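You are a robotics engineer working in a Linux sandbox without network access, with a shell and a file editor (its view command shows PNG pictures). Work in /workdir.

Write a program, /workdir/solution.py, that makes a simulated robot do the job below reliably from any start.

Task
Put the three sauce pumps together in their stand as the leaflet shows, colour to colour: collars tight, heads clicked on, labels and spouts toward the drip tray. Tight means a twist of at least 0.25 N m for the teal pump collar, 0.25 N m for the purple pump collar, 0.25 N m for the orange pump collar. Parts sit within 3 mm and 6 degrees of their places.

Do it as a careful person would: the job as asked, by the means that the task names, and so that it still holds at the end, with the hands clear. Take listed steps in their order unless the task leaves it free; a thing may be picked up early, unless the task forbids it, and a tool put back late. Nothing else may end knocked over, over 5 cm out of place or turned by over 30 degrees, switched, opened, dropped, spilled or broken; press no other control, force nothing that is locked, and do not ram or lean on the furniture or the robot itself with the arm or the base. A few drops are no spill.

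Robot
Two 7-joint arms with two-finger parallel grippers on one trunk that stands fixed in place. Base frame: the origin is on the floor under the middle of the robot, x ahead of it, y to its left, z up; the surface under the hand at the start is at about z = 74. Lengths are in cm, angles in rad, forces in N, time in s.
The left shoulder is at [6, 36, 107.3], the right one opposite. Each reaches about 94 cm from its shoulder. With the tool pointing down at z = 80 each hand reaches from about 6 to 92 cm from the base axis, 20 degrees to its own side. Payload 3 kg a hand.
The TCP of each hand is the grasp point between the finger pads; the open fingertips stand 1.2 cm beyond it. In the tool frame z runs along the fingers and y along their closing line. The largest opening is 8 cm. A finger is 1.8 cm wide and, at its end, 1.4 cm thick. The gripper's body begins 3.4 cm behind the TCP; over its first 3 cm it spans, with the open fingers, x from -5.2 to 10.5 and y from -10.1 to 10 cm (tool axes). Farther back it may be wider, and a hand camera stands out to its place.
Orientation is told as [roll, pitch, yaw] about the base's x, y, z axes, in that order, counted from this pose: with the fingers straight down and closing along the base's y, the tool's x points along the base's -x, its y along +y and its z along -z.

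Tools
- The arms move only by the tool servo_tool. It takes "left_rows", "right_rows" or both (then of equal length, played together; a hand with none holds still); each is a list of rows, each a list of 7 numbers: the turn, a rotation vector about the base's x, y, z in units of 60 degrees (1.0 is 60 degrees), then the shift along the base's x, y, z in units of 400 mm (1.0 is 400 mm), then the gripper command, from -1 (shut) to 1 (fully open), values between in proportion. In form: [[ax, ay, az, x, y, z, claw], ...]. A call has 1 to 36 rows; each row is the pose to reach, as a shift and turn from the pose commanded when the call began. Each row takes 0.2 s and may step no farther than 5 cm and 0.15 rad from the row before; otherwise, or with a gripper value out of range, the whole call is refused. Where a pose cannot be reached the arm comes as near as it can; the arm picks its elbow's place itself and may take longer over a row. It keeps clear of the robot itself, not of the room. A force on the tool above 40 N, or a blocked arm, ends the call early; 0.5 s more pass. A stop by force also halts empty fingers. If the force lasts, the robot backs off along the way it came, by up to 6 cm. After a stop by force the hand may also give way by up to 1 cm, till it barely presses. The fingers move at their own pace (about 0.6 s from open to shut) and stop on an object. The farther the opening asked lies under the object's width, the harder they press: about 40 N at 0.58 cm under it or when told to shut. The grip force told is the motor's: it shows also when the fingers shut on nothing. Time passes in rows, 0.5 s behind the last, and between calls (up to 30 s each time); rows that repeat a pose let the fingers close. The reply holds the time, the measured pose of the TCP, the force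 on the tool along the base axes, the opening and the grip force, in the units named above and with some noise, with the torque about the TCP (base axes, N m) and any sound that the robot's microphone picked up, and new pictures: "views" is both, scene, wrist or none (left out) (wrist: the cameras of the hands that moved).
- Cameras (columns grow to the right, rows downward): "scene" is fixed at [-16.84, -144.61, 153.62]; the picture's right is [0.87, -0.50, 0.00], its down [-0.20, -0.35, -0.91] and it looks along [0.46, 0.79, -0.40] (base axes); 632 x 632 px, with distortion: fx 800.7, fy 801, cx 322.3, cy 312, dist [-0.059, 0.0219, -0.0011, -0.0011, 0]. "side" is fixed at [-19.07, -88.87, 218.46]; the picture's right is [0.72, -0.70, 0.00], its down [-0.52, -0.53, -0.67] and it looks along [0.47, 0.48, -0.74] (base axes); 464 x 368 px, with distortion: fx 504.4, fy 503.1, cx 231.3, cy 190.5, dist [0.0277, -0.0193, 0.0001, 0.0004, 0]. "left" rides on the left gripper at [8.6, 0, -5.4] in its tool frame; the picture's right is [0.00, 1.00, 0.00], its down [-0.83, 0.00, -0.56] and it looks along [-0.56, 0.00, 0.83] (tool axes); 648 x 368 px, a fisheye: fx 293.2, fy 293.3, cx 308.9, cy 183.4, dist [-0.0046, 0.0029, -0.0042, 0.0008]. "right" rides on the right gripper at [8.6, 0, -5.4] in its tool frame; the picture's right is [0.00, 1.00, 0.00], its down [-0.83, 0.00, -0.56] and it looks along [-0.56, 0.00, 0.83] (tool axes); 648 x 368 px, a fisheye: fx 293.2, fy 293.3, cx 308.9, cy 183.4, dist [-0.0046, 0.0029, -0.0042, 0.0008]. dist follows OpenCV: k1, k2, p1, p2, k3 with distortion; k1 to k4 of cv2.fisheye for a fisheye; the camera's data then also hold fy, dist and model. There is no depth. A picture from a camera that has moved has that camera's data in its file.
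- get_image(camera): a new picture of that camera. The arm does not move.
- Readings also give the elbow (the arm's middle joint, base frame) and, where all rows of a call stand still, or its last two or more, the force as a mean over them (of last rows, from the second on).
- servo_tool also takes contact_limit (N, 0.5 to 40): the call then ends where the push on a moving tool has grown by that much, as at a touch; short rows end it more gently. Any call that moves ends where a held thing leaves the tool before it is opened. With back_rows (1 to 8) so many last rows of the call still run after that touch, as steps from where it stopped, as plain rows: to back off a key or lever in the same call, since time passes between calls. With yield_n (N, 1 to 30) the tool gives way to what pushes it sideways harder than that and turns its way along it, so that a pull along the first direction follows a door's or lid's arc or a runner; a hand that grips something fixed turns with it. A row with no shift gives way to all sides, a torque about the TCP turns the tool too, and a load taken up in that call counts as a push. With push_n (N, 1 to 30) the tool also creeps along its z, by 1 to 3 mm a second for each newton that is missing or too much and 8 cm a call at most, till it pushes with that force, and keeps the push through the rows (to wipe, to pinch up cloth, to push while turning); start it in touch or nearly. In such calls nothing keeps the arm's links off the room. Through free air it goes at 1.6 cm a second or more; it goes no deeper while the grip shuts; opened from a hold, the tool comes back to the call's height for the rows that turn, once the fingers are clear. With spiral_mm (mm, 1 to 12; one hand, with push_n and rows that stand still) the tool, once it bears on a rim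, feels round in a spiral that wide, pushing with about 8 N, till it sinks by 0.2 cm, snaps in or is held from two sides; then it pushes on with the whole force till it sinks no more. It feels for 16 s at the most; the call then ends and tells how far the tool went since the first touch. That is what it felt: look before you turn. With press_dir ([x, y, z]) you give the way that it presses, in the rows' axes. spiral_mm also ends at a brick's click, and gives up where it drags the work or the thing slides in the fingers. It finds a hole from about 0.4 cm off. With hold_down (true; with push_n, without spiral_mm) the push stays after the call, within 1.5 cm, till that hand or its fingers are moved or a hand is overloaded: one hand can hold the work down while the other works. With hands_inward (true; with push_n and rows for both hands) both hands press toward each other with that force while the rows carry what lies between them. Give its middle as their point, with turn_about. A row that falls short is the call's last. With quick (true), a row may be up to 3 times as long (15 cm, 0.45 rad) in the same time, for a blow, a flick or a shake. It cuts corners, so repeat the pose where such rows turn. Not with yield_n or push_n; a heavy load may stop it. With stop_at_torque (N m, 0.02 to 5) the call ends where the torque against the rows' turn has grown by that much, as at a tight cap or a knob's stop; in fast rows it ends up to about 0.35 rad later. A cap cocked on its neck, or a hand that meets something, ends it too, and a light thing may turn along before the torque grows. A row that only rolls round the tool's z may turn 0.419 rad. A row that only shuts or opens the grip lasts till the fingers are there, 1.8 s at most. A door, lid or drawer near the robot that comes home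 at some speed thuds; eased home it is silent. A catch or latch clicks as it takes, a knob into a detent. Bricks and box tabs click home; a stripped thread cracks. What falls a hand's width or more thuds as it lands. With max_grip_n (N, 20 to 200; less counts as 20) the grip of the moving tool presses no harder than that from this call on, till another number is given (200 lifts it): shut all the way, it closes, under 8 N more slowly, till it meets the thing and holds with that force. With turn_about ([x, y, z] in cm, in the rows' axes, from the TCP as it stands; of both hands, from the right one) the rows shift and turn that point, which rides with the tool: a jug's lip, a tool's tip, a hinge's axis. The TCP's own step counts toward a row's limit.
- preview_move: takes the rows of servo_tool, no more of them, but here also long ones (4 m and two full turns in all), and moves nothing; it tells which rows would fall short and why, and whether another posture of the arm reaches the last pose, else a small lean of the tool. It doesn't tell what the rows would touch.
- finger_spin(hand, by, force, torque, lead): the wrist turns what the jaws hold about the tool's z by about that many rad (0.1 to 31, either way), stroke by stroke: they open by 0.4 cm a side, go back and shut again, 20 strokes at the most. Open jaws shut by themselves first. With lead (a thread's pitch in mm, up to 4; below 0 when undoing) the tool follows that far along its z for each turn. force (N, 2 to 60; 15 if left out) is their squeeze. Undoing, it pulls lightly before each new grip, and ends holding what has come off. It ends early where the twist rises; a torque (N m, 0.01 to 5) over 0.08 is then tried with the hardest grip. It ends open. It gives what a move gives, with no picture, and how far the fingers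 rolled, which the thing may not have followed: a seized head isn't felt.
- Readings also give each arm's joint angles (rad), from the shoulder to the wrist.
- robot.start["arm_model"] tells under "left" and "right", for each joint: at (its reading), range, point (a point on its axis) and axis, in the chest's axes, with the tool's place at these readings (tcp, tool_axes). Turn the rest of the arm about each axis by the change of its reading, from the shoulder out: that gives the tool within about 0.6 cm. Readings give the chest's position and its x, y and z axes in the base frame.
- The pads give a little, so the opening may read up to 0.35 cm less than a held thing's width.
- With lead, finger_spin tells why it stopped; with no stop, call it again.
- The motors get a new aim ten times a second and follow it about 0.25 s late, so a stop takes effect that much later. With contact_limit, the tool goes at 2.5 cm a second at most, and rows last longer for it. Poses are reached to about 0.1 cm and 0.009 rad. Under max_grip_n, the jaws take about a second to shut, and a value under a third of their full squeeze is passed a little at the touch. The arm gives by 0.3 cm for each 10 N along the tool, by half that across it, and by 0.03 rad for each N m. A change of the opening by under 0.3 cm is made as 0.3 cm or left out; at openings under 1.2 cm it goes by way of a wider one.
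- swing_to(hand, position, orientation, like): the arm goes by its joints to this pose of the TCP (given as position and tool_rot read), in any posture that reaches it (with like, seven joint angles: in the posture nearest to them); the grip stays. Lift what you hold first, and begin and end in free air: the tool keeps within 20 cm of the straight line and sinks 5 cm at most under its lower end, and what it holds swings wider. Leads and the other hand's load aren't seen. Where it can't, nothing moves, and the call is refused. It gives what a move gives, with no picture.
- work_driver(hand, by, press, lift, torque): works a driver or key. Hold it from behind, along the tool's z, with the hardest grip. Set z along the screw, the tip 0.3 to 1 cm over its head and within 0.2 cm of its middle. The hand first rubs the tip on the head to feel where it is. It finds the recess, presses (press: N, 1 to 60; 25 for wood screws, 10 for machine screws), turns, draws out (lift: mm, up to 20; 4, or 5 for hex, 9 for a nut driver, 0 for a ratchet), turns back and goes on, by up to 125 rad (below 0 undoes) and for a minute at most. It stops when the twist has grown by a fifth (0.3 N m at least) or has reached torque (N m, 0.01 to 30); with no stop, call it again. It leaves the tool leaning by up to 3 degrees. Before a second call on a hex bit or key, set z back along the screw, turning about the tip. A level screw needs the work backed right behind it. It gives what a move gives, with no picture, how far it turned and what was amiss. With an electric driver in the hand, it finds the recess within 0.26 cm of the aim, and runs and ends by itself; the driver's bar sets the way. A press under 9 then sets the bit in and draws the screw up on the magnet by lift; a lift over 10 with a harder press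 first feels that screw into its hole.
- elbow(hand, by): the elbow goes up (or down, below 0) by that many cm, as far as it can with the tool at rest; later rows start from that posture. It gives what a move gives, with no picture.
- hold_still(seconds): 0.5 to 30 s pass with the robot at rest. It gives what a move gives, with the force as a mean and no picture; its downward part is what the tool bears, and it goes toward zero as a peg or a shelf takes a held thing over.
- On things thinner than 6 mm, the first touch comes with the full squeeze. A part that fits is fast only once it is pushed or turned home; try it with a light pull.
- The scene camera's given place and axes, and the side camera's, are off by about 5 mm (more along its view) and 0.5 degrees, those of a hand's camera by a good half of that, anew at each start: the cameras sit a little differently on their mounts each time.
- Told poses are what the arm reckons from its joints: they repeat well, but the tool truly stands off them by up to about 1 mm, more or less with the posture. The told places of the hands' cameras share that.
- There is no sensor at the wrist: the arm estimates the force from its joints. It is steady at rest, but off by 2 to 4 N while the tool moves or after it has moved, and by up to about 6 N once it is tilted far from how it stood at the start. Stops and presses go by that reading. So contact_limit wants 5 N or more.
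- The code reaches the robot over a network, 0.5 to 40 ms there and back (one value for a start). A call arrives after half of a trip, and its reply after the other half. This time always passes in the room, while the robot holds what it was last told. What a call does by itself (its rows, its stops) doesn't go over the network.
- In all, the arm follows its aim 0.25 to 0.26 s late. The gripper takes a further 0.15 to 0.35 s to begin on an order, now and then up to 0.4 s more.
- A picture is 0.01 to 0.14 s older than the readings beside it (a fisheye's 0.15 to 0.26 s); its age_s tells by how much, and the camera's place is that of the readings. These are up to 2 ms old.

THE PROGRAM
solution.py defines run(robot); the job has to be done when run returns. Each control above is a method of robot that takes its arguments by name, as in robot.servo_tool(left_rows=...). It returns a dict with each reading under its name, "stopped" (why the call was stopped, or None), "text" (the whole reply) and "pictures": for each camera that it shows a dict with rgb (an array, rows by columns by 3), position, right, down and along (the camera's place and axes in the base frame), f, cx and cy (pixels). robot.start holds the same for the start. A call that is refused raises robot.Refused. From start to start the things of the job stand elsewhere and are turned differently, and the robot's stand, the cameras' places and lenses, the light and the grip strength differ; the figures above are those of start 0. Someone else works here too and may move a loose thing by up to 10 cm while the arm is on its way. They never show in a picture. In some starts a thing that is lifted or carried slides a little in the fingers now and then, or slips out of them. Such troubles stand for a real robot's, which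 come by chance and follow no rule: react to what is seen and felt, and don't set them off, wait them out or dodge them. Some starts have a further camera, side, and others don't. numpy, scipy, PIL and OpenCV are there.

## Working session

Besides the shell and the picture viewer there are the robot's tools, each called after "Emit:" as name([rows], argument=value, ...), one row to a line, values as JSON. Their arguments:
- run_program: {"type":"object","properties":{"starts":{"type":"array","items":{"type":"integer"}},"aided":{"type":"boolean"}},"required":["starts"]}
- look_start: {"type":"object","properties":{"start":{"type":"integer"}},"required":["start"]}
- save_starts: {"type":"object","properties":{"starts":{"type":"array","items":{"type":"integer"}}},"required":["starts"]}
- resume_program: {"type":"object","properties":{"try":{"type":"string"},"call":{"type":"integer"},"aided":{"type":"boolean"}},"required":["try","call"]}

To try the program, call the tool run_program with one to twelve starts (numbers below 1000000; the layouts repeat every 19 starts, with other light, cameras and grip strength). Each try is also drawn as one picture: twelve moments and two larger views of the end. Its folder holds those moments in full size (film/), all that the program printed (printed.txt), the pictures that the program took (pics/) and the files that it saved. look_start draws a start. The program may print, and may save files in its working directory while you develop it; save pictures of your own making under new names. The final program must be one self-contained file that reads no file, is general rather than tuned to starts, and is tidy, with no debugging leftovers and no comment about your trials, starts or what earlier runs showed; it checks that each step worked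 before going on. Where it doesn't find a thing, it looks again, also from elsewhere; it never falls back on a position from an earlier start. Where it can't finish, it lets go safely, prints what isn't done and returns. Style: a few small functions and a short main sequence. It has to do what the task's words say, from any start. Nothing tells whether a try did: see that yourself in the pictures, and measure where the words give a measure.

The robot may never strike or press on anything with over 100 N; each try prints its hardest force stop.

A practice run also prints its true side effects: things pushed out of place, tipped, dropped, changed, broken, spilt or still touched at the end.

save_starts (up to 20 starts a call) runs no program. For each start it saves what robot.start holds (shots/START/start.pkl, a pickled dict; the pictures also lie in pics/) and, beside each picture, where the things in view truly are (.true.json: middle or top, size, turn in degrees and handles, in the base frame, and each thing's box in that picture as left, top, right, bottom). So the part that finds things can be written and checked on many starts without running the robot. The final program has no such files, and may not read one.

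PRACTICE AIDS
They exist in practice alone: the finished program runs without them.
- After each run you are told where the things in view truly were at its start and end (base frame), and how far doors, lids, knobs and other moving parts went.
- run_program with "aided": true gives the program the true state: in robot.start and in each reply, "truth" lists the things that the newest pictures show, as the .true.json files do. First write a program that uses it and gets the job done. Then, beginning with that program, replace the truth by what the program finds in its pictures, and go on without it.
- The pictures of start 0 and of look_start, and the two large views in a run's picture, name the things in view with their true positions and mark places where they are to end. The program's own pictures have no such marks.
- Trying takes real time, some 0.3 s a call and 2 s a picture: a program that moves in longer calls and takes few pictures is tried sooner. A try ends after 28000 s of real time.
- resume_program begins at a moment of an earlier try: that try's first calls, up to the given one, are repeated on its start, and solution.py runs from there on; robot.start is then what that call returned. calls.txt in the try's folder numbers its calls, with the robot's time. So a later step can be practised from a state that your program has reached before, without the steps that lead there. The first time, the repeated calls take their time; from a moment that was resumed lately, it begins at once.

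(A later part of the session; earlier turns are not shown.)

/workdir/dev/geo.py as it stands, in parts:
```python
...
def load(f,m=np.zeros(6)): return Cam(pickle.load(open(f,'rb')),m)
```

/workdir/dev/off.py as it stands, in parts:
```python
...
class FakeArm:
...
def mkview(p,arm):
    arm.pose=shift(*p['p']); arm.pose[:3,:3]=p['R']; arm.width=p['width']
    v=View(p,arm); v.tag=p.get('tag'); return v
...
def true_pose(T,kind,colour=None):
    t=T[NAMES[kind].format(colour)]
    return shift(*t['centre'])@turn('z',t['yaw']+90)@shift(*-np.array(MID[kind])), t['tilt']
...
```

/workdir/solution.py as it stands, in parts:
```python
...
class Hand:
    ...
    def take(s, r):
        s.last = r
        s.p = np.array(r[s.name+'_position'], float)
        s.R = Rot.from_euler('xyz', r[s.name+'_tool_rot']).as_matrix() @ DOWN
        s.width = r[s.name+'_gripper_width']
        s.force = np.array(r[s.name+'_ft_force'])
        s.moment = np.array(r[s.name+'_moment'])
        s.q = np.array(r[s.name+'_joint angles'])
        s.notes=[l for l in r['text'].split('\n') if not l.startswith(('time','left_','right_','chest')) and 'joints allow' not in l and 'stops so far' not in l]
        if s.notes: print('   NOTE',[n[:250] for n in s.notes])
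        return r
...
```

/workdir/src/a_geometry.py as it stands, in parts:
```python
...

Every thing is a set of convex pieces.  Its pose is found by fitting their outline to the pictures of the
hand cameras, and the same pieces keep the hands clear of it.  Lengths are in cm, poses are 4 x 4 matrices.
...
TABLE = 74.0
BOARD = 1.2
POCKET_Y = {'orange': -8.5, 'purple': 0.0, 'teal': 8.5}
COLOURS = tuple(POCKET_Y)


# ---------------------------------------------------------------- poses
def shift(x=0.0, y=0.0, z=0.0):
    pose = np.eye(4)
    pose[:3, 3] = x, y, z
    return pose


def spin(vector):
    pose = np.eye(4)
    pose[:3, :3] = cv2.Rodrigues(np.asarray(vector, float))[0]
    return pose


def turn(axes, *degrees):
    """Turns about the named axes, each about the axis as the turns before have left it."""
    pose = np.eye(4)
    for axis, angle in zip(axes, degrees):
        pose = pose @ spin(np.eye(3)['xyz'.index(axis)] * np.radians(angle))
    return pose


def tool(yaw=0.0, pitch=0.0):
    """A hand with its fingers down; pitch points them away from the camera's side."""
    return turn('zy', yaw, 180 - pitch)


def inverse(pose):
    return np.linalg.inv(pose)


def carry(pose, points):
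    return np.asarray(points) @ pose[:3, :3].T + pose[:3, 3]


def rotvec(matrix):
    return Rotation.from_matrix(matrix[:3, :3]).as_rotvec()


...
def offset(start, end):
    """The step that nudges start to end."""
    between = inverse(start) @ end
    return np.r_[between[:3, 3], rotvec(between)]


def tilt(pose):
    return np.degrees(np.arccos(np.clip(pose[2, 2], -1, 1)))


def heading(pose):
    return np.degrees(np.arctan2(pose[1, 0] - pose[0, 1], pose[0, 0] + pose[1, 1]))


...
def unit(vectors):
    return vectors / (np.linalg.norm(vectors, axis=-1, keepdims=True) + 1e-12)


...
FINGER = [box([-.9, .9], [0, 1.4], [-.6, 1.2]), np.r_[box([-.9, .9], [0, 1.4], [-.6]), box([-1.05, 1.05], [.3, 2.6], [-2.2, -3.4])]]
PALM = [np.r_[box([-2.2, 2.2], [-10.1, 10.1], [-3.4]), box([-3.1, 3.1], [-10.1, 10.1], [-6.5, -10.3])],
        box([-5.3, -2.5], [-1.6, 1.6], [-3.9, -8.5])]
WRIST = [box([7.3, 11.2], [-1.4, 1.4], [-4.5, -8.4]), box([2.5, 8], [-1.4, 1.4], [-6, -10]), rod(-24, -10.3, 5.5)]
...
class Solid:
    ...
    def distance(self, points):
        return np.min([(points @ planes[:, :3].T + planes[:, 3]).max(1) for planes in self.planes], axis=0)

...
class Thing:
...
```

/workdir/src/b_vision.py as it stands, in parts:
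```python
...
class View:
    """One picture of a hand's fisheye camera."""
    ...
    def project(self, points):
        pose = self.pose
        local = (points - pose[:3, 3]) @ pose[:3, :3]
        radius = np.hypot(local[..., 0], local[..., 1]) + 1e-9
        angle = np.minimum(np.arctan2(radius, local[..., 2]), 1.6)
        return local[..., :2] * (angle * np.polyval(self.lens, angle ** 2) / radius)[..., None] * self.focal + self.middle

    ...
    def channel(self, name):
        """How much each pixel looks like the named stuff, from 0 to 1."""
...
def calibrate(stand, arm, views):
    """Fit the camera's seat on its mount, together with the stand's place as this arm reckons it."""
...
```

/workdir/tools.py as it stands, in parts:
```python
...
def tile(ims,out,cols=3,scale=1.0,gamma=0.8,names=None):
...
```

```bash
cd /workdir; cat > src/d_arm.py <<'E'


# ---------------------------------------------------------------- arms

class Trouble(Exception):
    """A step did not go as planned."""


def skin(pieces, step):
    """Points all over the faces of convex pieces."""
    weights = np.array([(u, v, 40 - u - v) for u in range(41) for v in range(41 - u)]) / 40
    points = np.concatenate([weights @ face for piece in pieces for face in piece[ConvexHull(piece).simplices]])
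    points = np.r_[np.concatenate(pieces), points]
    return points[np.unique(np.rint(points / step), axis=0, return_index=True)[1]]


FINGER_SKIN = skin(FINGER, .5)
BODY_SKIN = np.r_[skin(PALM, .8), skin(WRIST, 1.4)]


def hand_skin(opening):
    finger = FINGER_SKIN + [0, opening / 2, 0]
    return np.r_[finger, finger * [1, -1, 1], BODY_SKIN]


def clearance(points, things, most=2.0):
    """How far the points keep from the table and from these things, counted up to `most`."""
    least = min(most, points[:, 2].min() - TABLE)
    for thing in things:
        local = carry(inverse(thing.pose), points)
        near = local[((local > thing.solid.low - least) & (local < thing.solid.high + least)).all(1)]
        if len(near):
            least = min(least, thing.solid.distance(near).min())
        if least <= 0:
            break
    return least


class Arm:
    def __init__(self, robot, name):
        self.robot, self.name, self.side = robot, name, 1 if name == 'left' else -1
        self.shoulder = np.array([6, 36 * self.side, 107.3])
        self.home = shift(45, 48 * self.side, 105) @ tool()
        self.mount = np.eye(4)          # the camera's true seat, from its told one
        self.opening = 8.0              # the opening asked of the fingers
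        self.load, self.hold = None, None   # the held thing, and its pose in the tool's axes
        self.read(robot.start)

    def read(self, reply):
        self.pose = shift(*reply[self.name + '_position']) @ turn('zyx', *np.degrees(reply[self.name + '_tool_rot'][::-1])) @ tool()
        self.width = reply[self.name + '_gripper_width']
        self.force = np.array(reply[self.name + '_ft_force'])
        return reply

    def look(self):
        return View(self.robot.get_image(camera=self.name)['pictures'][self.name], self)

    def split(self, pose):
        """The tool's swing away from straight down, its yaw within the wrist's range, and the middle of that range."""
        up = -pose[:3, 2]
        swing = unit(np.array([-up[1], up[0], 0])) * np.arccos(np.clip(up[2], -1, 1))
        out = pose[:3, 3] + WRIST_BACK * up - self.shoulder
        middle = np.degrees(np.arctan2(out[1], out[0])) - 45 * self.side
        return swing, (heading(spin(-swing) @ pose @ tool()) - middle + 180) % 360 - 180 + middle, middle

    def spare(self, pose):
        """How many cm of reach the arm has left at this pose; below 0 it doesn't get there."""
        out = carry(pose, [0, 0, -WRIST_BACK]) - self.shoulder
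        along = out @ pose[:3, 2]
        _, yaw, middle = self.split(pose)
        return min(71 - np.hypot(along, np.sqrt(out @ out - along ** 2) - 8.8), (152 - abs(yaw - middle)) / 5)

    def line(self, start, goal, step):
        """The poses from start to goal, one for each row."""
        (swing0, yaw0, _), (swing1, yaw1, _) = self.split(start), self.split(goal)
        way = goal[:3, 3] - start[:3, 3]
        angle = np.radians(abs(yaw1 - yaw0)) + np.linalg.norm(swing1 - swing0)
        count = int(max(np.linalg.norm(way) / step, angle / min(.125, step / 12))) + 1
        return [shift(*start[:3, 3] + t * way) @ spin(swing0 + t * (swing1 - swing0)) @ tool(yaw0 + t * (yaw1 - yaw0))
                for t in np.arange(1, count + 1) / count]

    def servo(self, poses, **options):
        rows = [[*rotvec(pose @ inverse(self.pose)) / np.radians(60), *(pose - self.pose)[:3, 3] / 40, self.opening / 4 - 1]
                for pose in poses]
        return self.read(self.robot.servo_tool(**{self.name + '_rows': rows}, views='none', **options))

    def follow(self, poses, **options):
        """Go through the poses in as many calls as it takes; tell what stopped the arm, if anything did."""
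        while poses:
            turns = [np.linalg.norm(rotvec(pose @ inverse(self.pose))) > 2.8 for pose in poses[:36]]
            count = turns.index(True) if any(turns) else len(turns)
            stopped = self.servo(poses[:count], **options)['stopped']
            if self.load and self.width < .2 * self.load.grasp.width:
                lost, self.load = self.load, None
                lost.pose, lost.views = self.pose @ self.hold, []
                raise Trouble(f'the {lost} slipped out of the fingers')
            miss = offset(self.pose, poses[count - 1])
            if stopped or np.linalg.norm(miss[:3]) > .45 or np.linalg.norm(miss[3:]) > .024 and count < len(poses):
                return stopped or 'the arm fell short'
            poses = poses[count:]

    def move(self, *goals, step=4.0):
        """Go through free air by straight lines, and come to rest."""
        poses = [self.pose]
        for goal in goals:
            poses += self.line(poses[-1], goal, step)
        stopped = self.follow(poses[1:] + poses[-1:] * 2)
        if stopped:
            raise Trouble(f'{self.name} arm: {stopped}')

    def lifted(self, pose):
        """The pose, raised as far as the hand and its load need to pass over everything."""
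        points = hand_skin(self.opening if self.load is None else self.width)
        if self.load:
            points = np.r_[points, carry(self.hold, self.load.solid.corners)]
        return shift(z=max(0, CRUISE - carry(pose, points)[:, 2].min())) @ pose

    def travel(self, goal):
        """Go up, across and down."""
        across = [self.lifted(pose) for pose in [self.pose] + self.line(self.pose, goal, 3.2)]
        if np.hypot(*(goal - self.pose)[:2, 3]) < 1 and np.linalg.norm(offset(self.pose, goal)[3:]) < .15:
            across = []
        self.move(*across, goal)

    def grip(self, opening, force=200):
        self.opening = opening
        self.servo([self.pose], max_grip_n=force)
E
python - <<'E'
import re
p='/workdir/src/a_geometry.py'; s=open(p).read()
s=s.replace("BOARD = 1.2\n","BOARD = 1.2\nCRUISE = TABLE + 18.7               # hands and loads travel above this height\nCAMERA = np.array([8.6, 0, -5.4])   # in the tool's axes\nWRIST_BACK = 20.7                   # from the TCP to the wrist's centre\n")
open(p,'w').write(s)
E
cat > src/e_scene.py <<'E'


# ---------------------------------------------------------------- the scene

class Scene:
    def __init__(self, robot):
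        self.robot = robot
        self.right, self.left = self.arms = Arm(robot, 'right'), Arm(robot, 'left')
        self.stand, self.rack, self.leaflet = Thing('stand'), Thing('rack'), Thing('leaflet')
        self.parts = [Thing('tray')] + [Thing(kind, colour) for kind in ('bottle', 'tube', 'collar', 'head') for colour in COLOURS]

    def known(self, but=None):
        return [t for t in (self.stand, self.rack, self.leaflet, *self.parts) if t.pose is not None and t is not but]

    def use(self, arm):
        """Get the other arm out of the way."""
        for other in self.arms:
            if other is not arm and np.linalg.norm(offset(other.pose, other.home)[:3]) > 2:
                other.travel(other.home)
        return arm

    def viewpoint(self, arm, target, azimuth, distance):
        """A pose from which the camera looks down at the target, from that side as far as the arm gets there."""
        for elevation, aside in itertools.product((56, 64, 72, 80, 90), (0, 30, -30)):
            camera = carry(shift(*target) @ turn('zy', azimuth + aside, -elevation), [distance, 0, 0])
            pose = arm.lifted(shift(*camera) @ tool(azimuth + aside + 180, 64 - elevation) @ shift(*-CAMERA))
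            if arm.spare(pose) > 1 and clearance(carry(pose, hand_skin(8)), self.known()) > 1.5:
                return pose

    def survey(self, arm, target, distance, azimuths):
        """Pictures of a place from several sides."""
        poses = [self.viewpoint(arm, target, azimuth, distance) for azimuth in azimuths]
        poses = sorted((pose for pose in poses if pose is not None), key=lambda pose: arm.split(pose)[1])
        if poses and arm.split(arm.pose)[1] > arm.split(poses[len(poses) // 2])[1]:
            poses.reverse()
        views = []
        for pose in poses:
            self.use(arm).travel(pose)
            views.append(arm.look())
        return views
E
cat > dev/hooks.py <<'E'


# ---------------------------------------------------------------- DEV HOOKS
import pickle as _pk, time as _time, os as _os
np.set_printoptions(precision=2, suppress=True, linewidth=220)
DEV = dict(n=0, truth={}, t=0.0, calls=0)
_view_init = View.__init__
def _init(self, picture, arm):
    _view_init(self, picture, arm)
    DEV['n'] += 1; self.n = DEV['n']
    p = {k: v for k, v in picture.items() if k != 'rgb'}
    p.update(p=arm.pose[:3, 3].copy(), R=arm.pose[:3, :3].copy(), width=arm.width, hand=arm.name, mount=arm.mount.copy(), t=DEV['t'],
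             truth=DEV.get('last'), load=str(arm.load) if arm.load else None, hold=arm.hold)
    p['png'] = cv2.imencode('.png', np.asarray(picture['rgb']))[1]
    _os.makedirs('v', exist_ok=True)
    _pk.dump(p, open(f'v/{self.n:03d}.pkl', 'wb'))
View.__init__ = _init
def _note(reply):
    if reply.get('truth'):
        DEV['last'] = reply['truth']
        DEV['truth'].update({t['name']: t for t in reply['truth']})
def _look(self):
    reply = self.robot.get_image(camera=self.name); _note(reply); DEV['calls'] += 1
    return View(reply['pictures'][self.name], self)
Arm.look = _look
_read = Arm.read
def _read2(self, reply):
    _read(self, reply); DEV['t'] = reply['time']; DEV['calls'] += 1
    notes = [l[:200] for l in reply['text'].split('\n') if not l.startswith(('time', 'left_', 'right_', 'chest')) and 'joints allow' not in l and 'stops so far' not in l]
    if notes or DEV.get('verbose'):
        print(f"      [{DEV['calls'] - 2} t={reply['time']:.0f} {self.name} p={self.pose[:3, 3]} w={self.width} F={self.force}]", notes)
    return reply
Arm.read = _read2
NAMES = {'bottle': '{} tasting bottle', 'collar': '{} pump collar', 'head': '{} pump head', 'tube': '{} pump tube', 'tray': 'steel drip tray', 'stand': 'pump stand'}
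MID = {'bottle': [0, 0, 5.4], 'collar': [0, 0, 1], 'head': [-2.35, 0, 1.3], 'tube': [0, 0, -2.4], 'tray': [0, 0, .8], 'stand': [0, 0, 1.5]}
def truth_pose(thing):
    t = DEV['truth'].get(NAMES[thing.kind].format(thing.colour))
    if t: return shift(*t['centre']) @ turn('z', t['yaw'] + 90) @ shift(*-np.array(MID[thing.kind]))
def err(thing, pose=None):
    pose = thing.pose if pose is None else pose
    t = DEV['truth'].get(NAMES[thing.kind].format(thing.colour))
    s = f"{carry(pose, MID[thing.kind])} yaw {heading(pose):.1f} tilt {tilt(pose):.1f}"
    if t:
        per = {'tray': 180, 'head': 360, 'bottle': 360, 'stand': 360}.get(thing.kind)
        dy = (heading(pose) - t['yaw'] - 90 + per / 2) % per - per / 2 if per else 0
        s += f" ERR {carry(pose, MID[thing.kind]) - t['centre']} yaw {dy:.1f} truetilt {t['tilt']}"
    return s
def log(*a):
    print(f"{DEV['t']:6.1f} c{DEV['calls'] - 2} v{DEV['n']}", *a, flush=True)
E
cat > dev/ex9.py <<'E'
def run(robot):
    _note(robot.start)
    scene = Scene(robot)
    for arm in scene.arms: View(robot.start['pictures'][arm.name], arm)
    scene.stand.pose = scene.leaflet.pose = S = truth_pose(scene.stand)
    for arm, side in ((scene.right, -1), (scene.left, 1)):
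        jobs = [(carry(S, [1, 31 * side, 4]), 34, (180, 108, 36, -36, -108)), (carry(S, [0, 0, 2]), 24, (180, 100, -100, 20 * side))]
        for job in jobs[::-side]:
            v = scene.survey(arm, *job)
            log(arm.name, [(x.n, x.pose[:3, 3].round(), round(tilt(x.tool @ tool()))) for x in v])
E
cat > build.sh <<'E'
#!/bin/bash
# usage: build.sh [extra files...]  -> solution.py
cd /workdir; cat src/[a-z]_*.py "$@" > solution.py; python -c "import ast;ast.parse(open('solution.py').read())" && wc -l solution.py
E
chmod +x build.sh; ./build.sh dev/hooks.py dev/ex9.py; time python -c "
exec(open('solution.py').read()); print(len(FINGER_SKIN),len(BODY_SKIN))"
```

```text
673 solution.py
185 1621
real	0m0.483s
user	0m0.749s
sys	0m0.052s
```

Emit:
run_program(starts=[41,44], aided=true)

```text
start 41: the program ran to its end; ended at 73 s after 38 calls; force stops 0; side effects: none; picture: runs/014_start41/film.png
truly, at the start (base frame, cm): teal tasting bottle middle [85.4, 31.7, 80.6], turned -12.0 degrees; teal pump tube middle [82.8, -41.8, 82.8], turned 90.0 degrees; purple tasting bottle middle [73.1, 15.8, 80.6], turned -174.0 degrees; purple pump tube middle [82.8, -26.2, 82.8], turned 90.0 degrees; orange tasting bottle middle [73.6, 45.6, 76.6], turned -158.0 degrees; orange pump tube middle [82.8, -34.0, 82.8], turned 90.0 degrees; steel drip tray middle [64.3, 26.3, 76.0], turned -89.0 degrees; teal pump collar middle [73.2, -44.7, 76.2], turned -49.0 degrees; teal pump head middle [75.2, -32.5, 76.5], turned -2.0 degrees; purple pump collar middle [66.2, -47.2, 75.7], turned 73.0 degrees; purple pump head middle [65.3, -33.4, 76.5], turned 34.0 degrees; orange pump collar middle [73.2, -21.4, 76.0], turned 106.0 degrees; orange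 pump head middle [63.9, -41.8, 76.5], turned -90.0 degrees; grey parts board middle [72.3, -34.0, 79.6], turned -90.0 degrees; grey bottle board middle [73.3, 26.4, 74.6], turned -89.0 degrees; pump stand middle [72.0, -4.0, 75.5], turned -90.0 degrees
truly, at the end (base frame, cm): teal tasting bottle middle [85.4, 31.7, 80.6], turned -12.0 degrees; teal pump tube middle [82.8, -41.8, 82.8], turned 90.0 degrees; purple tasting bottle middle [73.1, 15.8, 80.6], turned -174.0 degrees; purple pump tube middle [82.8, -26.2, 82.8], turned 90.0 degrees; orange tasting bottle middle [73.6, 45.6, 76.6], turned -158.0 degrees; orange pump tube middle [82.8, -34.0, 82.8], turned 90.0 degrees; steel drip tray middle [64.3, 26.3, 76.0], turned -89.0 degrees; teal pump collar middle [73.2, -44.7, 76.2], turned -49.0 degrees; teal pump head middle [75.2, -32.5, 76.5], turned -2.0 degrees; purple pump collar middle [66.2, -47.2, 75.7], turned 73.0 degrees; purple pump head middle [65.3, -33.4, 76.5], turned 34.0 degrees; orange pump collar middle [73.2, -21.4, 76.0], turned 106.0 degrees; orange pump head middle [63.9, -41.8, 76.5], turned -90.0 degrees; grey bottle board middle [73.3, 26.4, 74.6], turned -89.0 degrees; pump stand middle [72.0, -4.0, 75.5], turned -90.0 degrees; pump leaflet middle [100.0, -5.1, 87.3], turned -89.0 degrees
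  21.3 c11 v7 right [(3, array([ 67., -17., 106.]), 8), (4, array([ 54., -35., 106.]), 8), (5, array([ 67., -53., 106.]), 8), (6, array([ 81., -53., 106.]), 8), (7, array([ 88., -33., 109.]), 0)]
  34.7 c19 v11 right [(8, array([ 81., -14.,  98.]), 8), (9, array([ 70., -17.,  98.]), 8), (10, array([58., -4., 98.]), 8), (11, array([63.,  6., 98.]), 8)]
  55.8 c28 v15 left [(12, array([ 63., -14.,  98.]), 8), (13, array([58., -4., 98.]), 8), (14, array([70.,  9., 98.]), 8), (15, array([82., -0., 99.]), 0)]
  73.4 c38 v20 left [(16, array([ 88.,  25., 109.]), 0), (17, array([ 81.,  44., 106.]), 8), (18, array([ 67.,  45., 106.]), 8), (19, array([ 54.,  27., 106.]), 8), (20, array([ 67.,   9., 106.]), 8)]

start 44: the program ran to its end; ended at 74 s after 38 calls; force stops 0; side effects: none; picture: runs/014_start44/film.png
truly, at the start (base frame, cm): teal tasting bottle middle [77.0, 17.2, 80.6], turned 137.0 degrees; teal pump tube middle [77.8, -41.8, 82.8], turned 90.0 degrees; purple tasting bottle middle [66.3, 24.7, 80.6], turned 59.0 degrees; purple pump tube middle [77.8, -26.2, 82.8], turned 90.0 degrees; orange tasting bottle middle [79.2, 45.5, 76.6], turned 8.0 degrees; orange pump tube middle [77.8, -34.0, 82.8], turned 90.0 degrees; steel drip tray middle [55.2, 32.5, 76.0], turned -97.0 degrees; teal pump collar middle [66.6, -33.5, 76.2], turned -31.0 degrees; teal pump head middle [62.7, -18.8, 74.9], turned -167.0 degrees; purple pump collar middle [69.8, -41.8, 76.2], turned 90.0 degrees; purple pump head middle [58.9, -34.0, 76.5], turned -90.0 degrees; orange pump collar middle [72.4, -21.4, 76.0], turned -46.0 degrees; orange pump head middle [61.4, -42.1, 76.5], turned -90.0 degrees; grey parts board middle [67.3, -34.0, 79.6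], turned -90.0 degrees; grey bottle board middle [67.2, 27.2, 74.6], turned -97.0 degrees; pump stand middle [67.0, -4.0, 75.5], turned -90.0 degrees
truly, at the end (base frame, cm): teal tasting bottle middle [77.0, 17.2, 80.6], turned 137.0 degrees; teal pump tube middle [77.8, -41.8, 82.8], turned 90.0 degrees; purple tasting bottle middle [66.3, 24.7, 80.6], turned 59.0 degrees; purple pump tube middle [77.8, -26.2, 82.8], turned 90.0 degrees; orange tasting bottle middle [79.2, 45.5, 76.6], turned 8.0 degrees; orange pump tube middle [77.8, -34.0, 82.8], turned 90.0 degrees; steel drip tray middle [55.2, 32.5, 76.0], turned -97.0 degrees; teal pump collar middle [66.6, -33.5, 76.2], turned -31.0 degrees; teal pump head middle [62.7, -18.8, 74.9], turned -167.0 degrees; purple pump collar middle [69.8, -41.8, 76.2], turned 90.0 degrees; purple pump head middle [58.9, -34.0, 76.5], turned -90.0 degrees; orange pump collar middle [72.4, -21.4, 76.0], turned -46.0 degrees; orange pump head middle [61.4, -42.1, 76.5], turned -90.0 degrees; grey bottle board middle [67.2, 27.2, 74.6], turned -97.0 degrees; pump stand middle [67.0, -4.0, 75.5], turned -90.0 degrees; grey parts board middle [67.3, -34.0, 79.6], turned -90.0 degrees
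  21.5 c11 v7 right [(3, array([ 62., -17., 106.]), 8), (4, array([ 49., -35., 106.]), 8), (5, array([ 62., -53., 106.]), 8), (6, array([ 83., -46., 106.]), 8), (7, array([ 87., -33., 106.]), 8)]
  35.9 c19 v11 right [(8, array([80., -9., 98.]), 8), (9, array([ 65., -17.,  98.]), 8), (10, array([54., -4., 98.]), 8), (11, array([58.,  6., 98.]), 8)]
  56.9 c28 v15 left [(12, array([ 58., -14.,  98.]), 8), (13, array([54., -4., 98.]), 8), (14, array([65.,  9., 98.]), 8), (15, array([80.,  1., 98.]), 8)]
  74.5 c38 v20 left [(16, array([ 87.,  25., 106.]), 8), (17, array([ 83.,  38., 106.]), 8), (18, array([ 62.,  45., 106.]), 8), (19, array([ 49.,  27., 106.]), 8), (20, array([ 62.,   9., 106.]), 8)]
```

```bash
cd /workdir; cat >> dev/off.py <<'E'
def loadv(folder,ns,arms=None,use_mount=False):
    """views saved by the dev hooks"""
    arms=arms or {'left':FakeArm(),'right':FakeArm()}; V=[]
    for n in ns:
        p=pickle.load(open(f'{folder}/v/{n:03d}.pkl','rb')); p['rgb']=cv2.imdecode(p['png'],1)
        v=mkview(p,arms[p['hand']]); v.n=n; v.p=p; v.T={t['name']:t for t in (p['truth'] or [])}; V.append(v)
        if use_mount: v.arm.mount=p['mount']
    return V,arms
E
python - <<'E'
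exec(open('/workdir/dev/off.py').read())
V,_=loadv('runs/014_start41',[3,5,6,7,8,10,16,17,18,19,20,15])
tile([v.rgb for v in V],'tmp/a.png',cols=3,names=[v.n for v in V],scale=.9)
E
```

```text
(no output)
```

View /workdir/tmp/a.png

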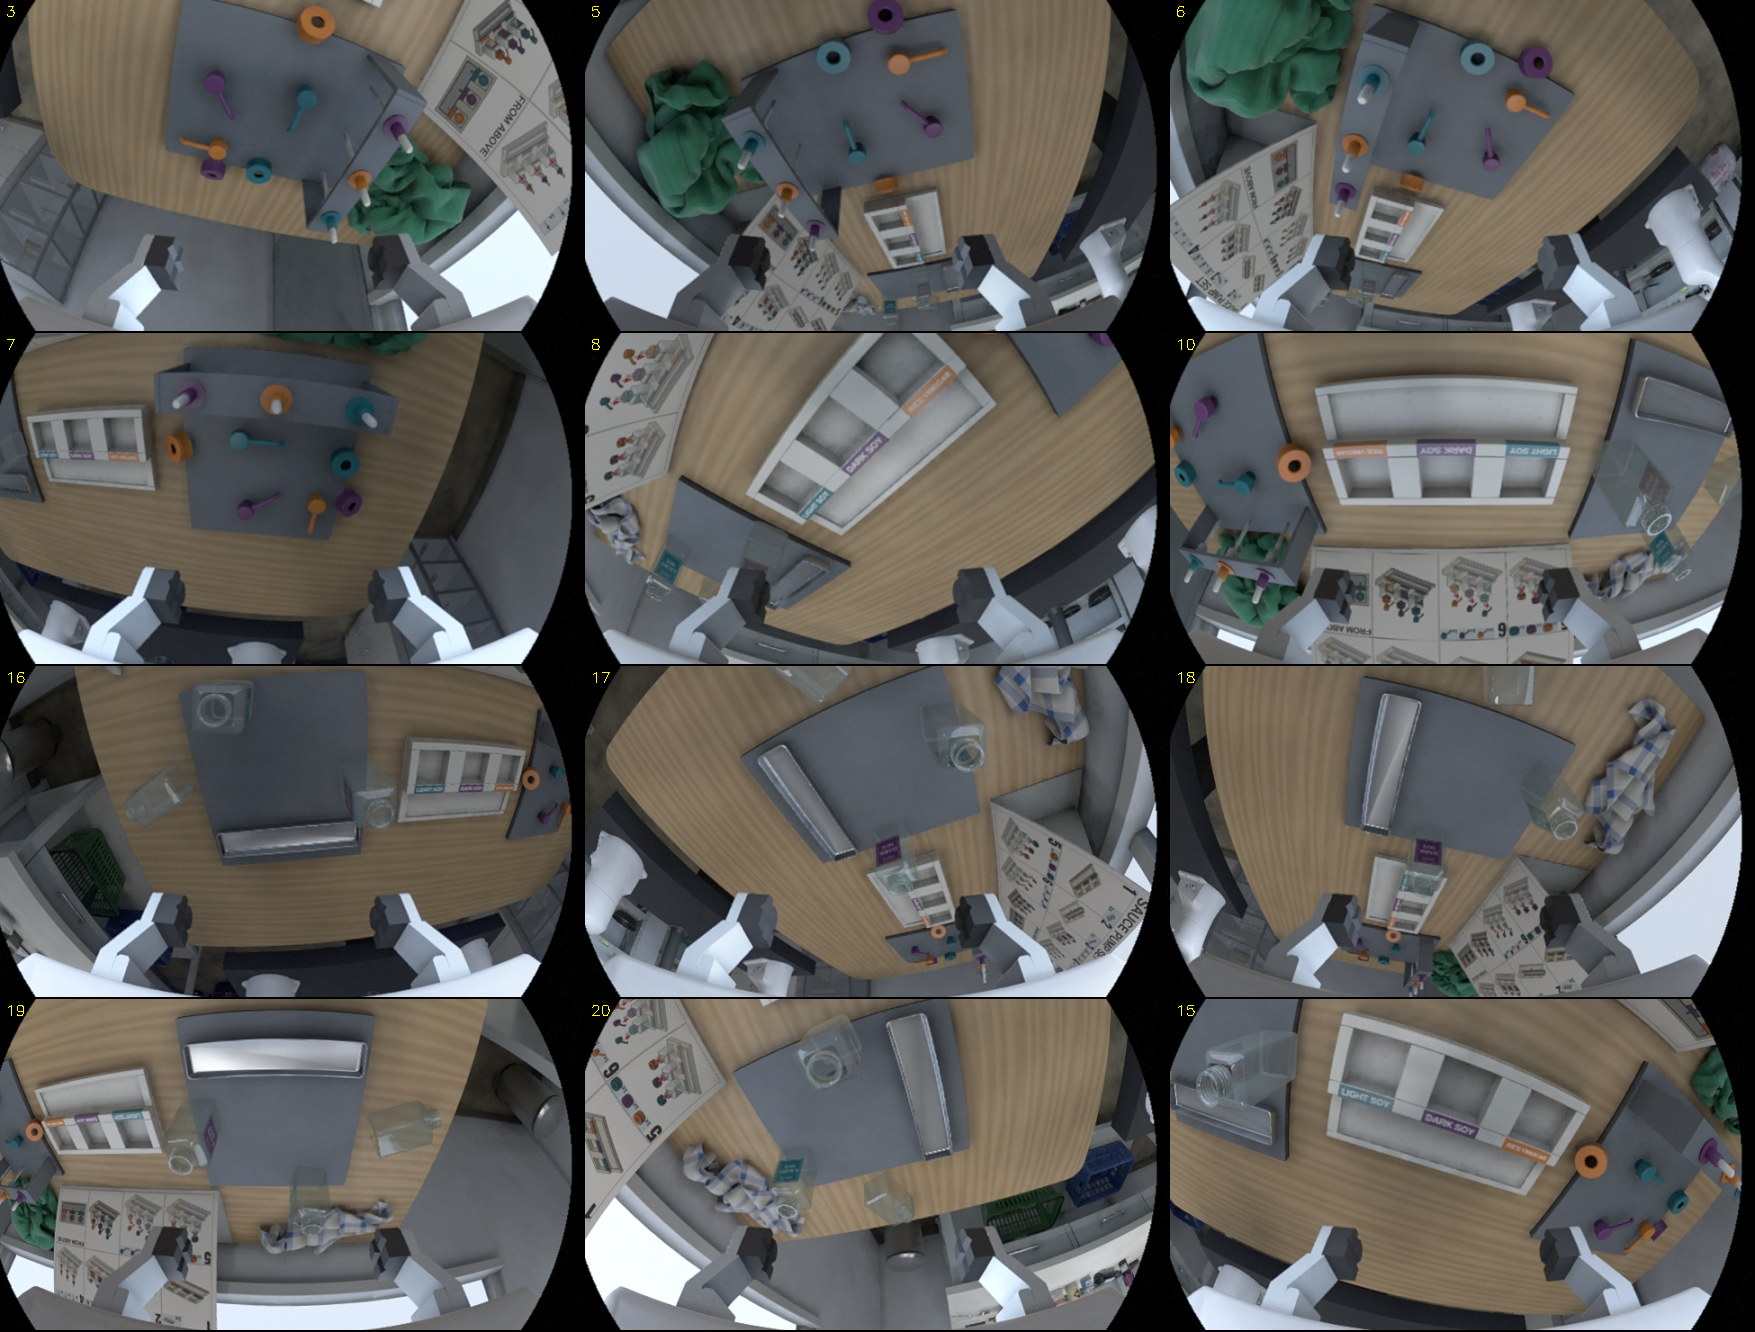

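```bash
cd /workdir; sed -i 's/64 - elevation/60 - elevation/' src/e_scene.py
python - <<'E'
exec(open('/workdir/dev/off.py').read())
V,arms=loadv('runs/014_start41',range(16,21))
T={}
for v in V: T.update(v.T)
W,arms2=loadv('runs/014_start44',range(16,21))
tile([V[0].rgb,V[0].channel('rim')*255,V[0].channel('glass')*255,V[3].rgb,V[3].channel('rim')*255,V[3].channel('glass')*255,W[1].rgb,W[1].channel('rim')*255,W[1].channel('glass')*255,W[3].rgb,W[3].channel('rim')*255,W[3].channel('glass')*255],'tmp/a.png',cols=3,scale=.9,gamma=1)
E
```

```text
(no output)
```

View /workdir/tmp/a.png

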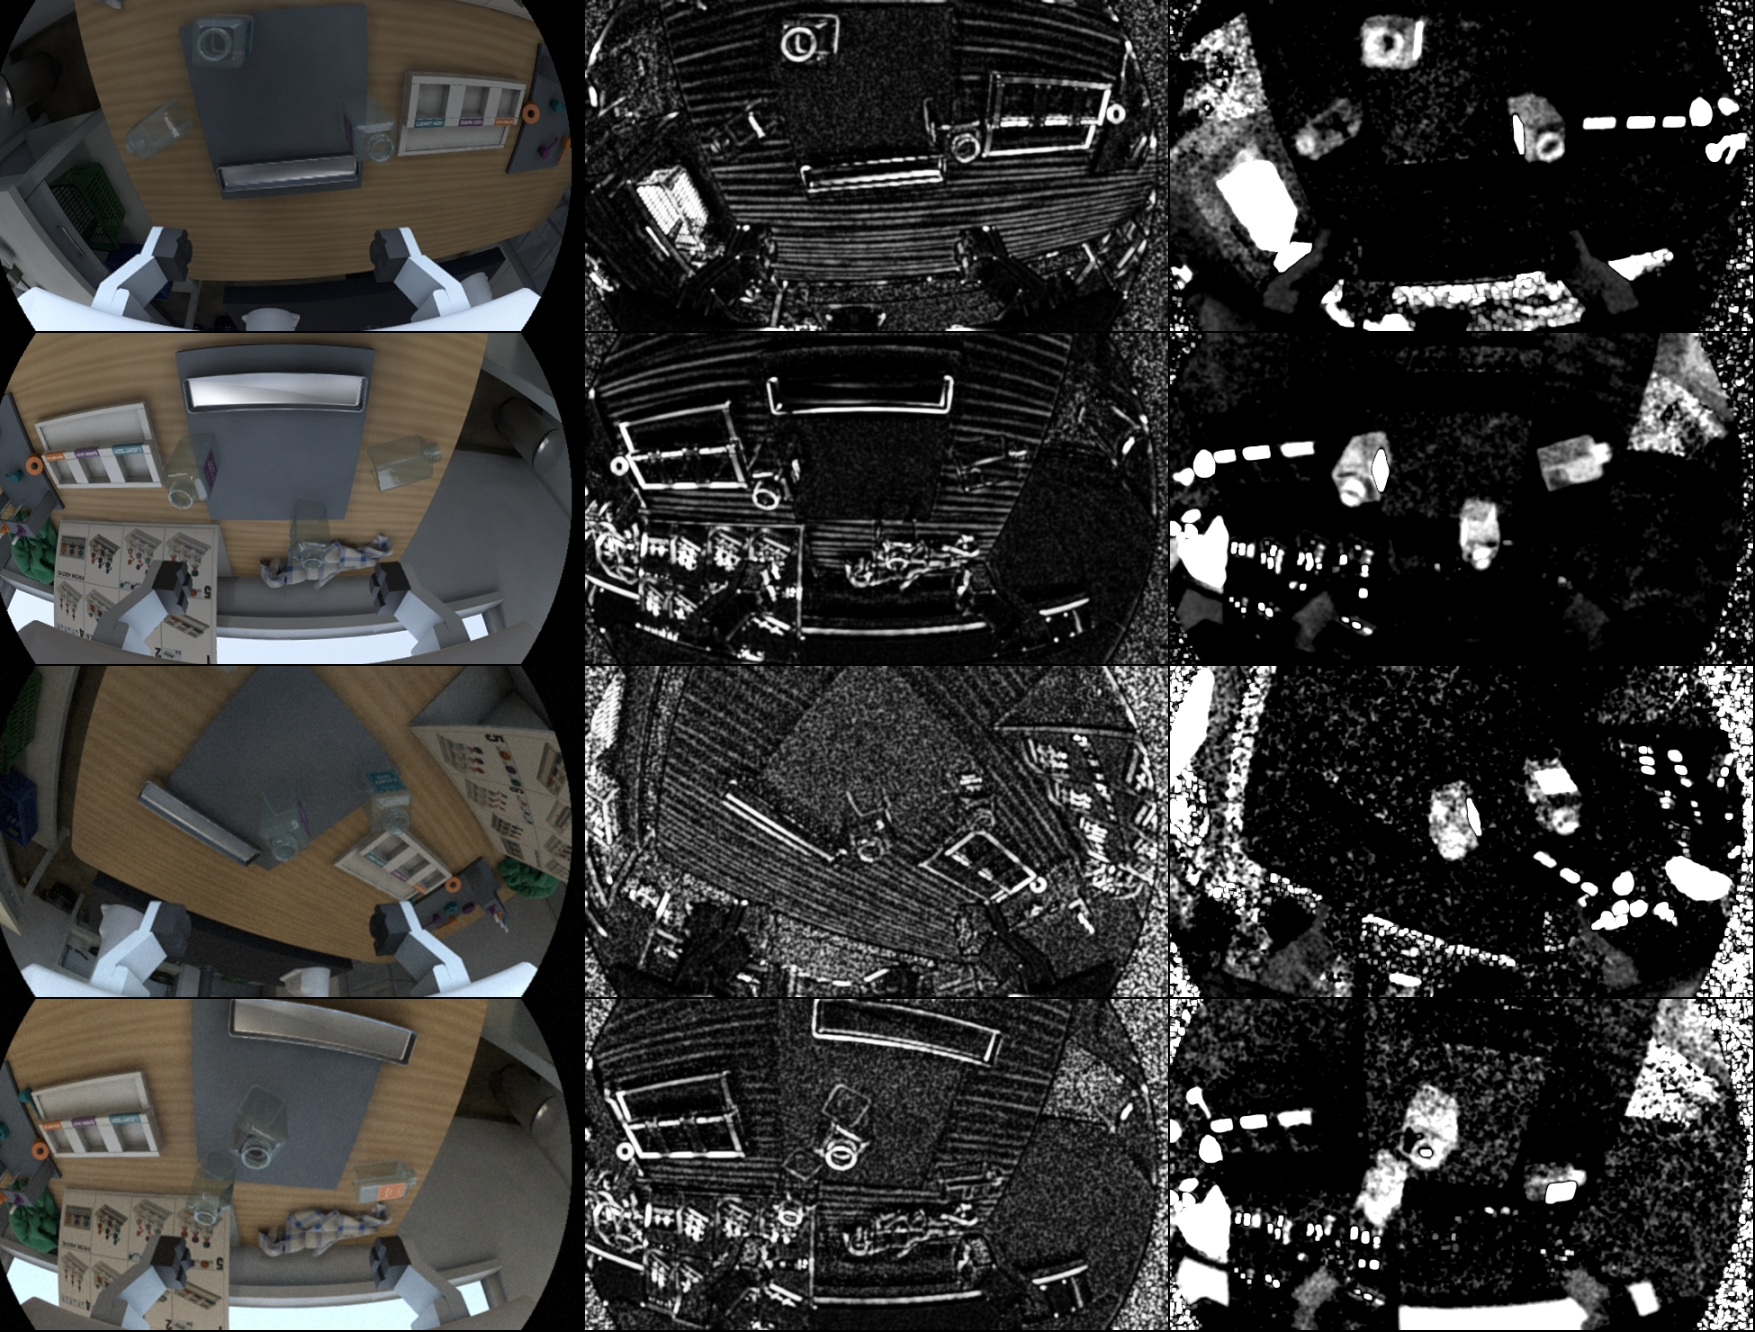

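```bash
cd /workdir; python - <<'E'
exec(open('/workdir/dev/off.py').read())
ims=[]
for f in ('runs/014_start41','runs/014_start44'):
    V,arms=loadv(f,range(12,21)); T={}
    for v in V: T.update(v.T)
    S,_=true_pose(T,'stand'); calibrate(Thing('stand',pose=S),arms['left'],V[:4])
    P,_=true_pose(T,'tray')
    for v in V[4:]:
        c=v.project(carry(P,[[0,0,1]]))[0].round().astype(int)
        im=np.pad(v.rgb,((100,100),(100,100),(0,0)))[max(c[1],0):max(c[1],0)+200,c[0]-10:c[0]+210]
        ims.append(im)
tile([ims[i] for i in (0,1,2,3,4,6,7,8,9)],'tmp/a.png',cols=3,scale=2.5,gamma=.7)
E
```

```text
(no output)
```

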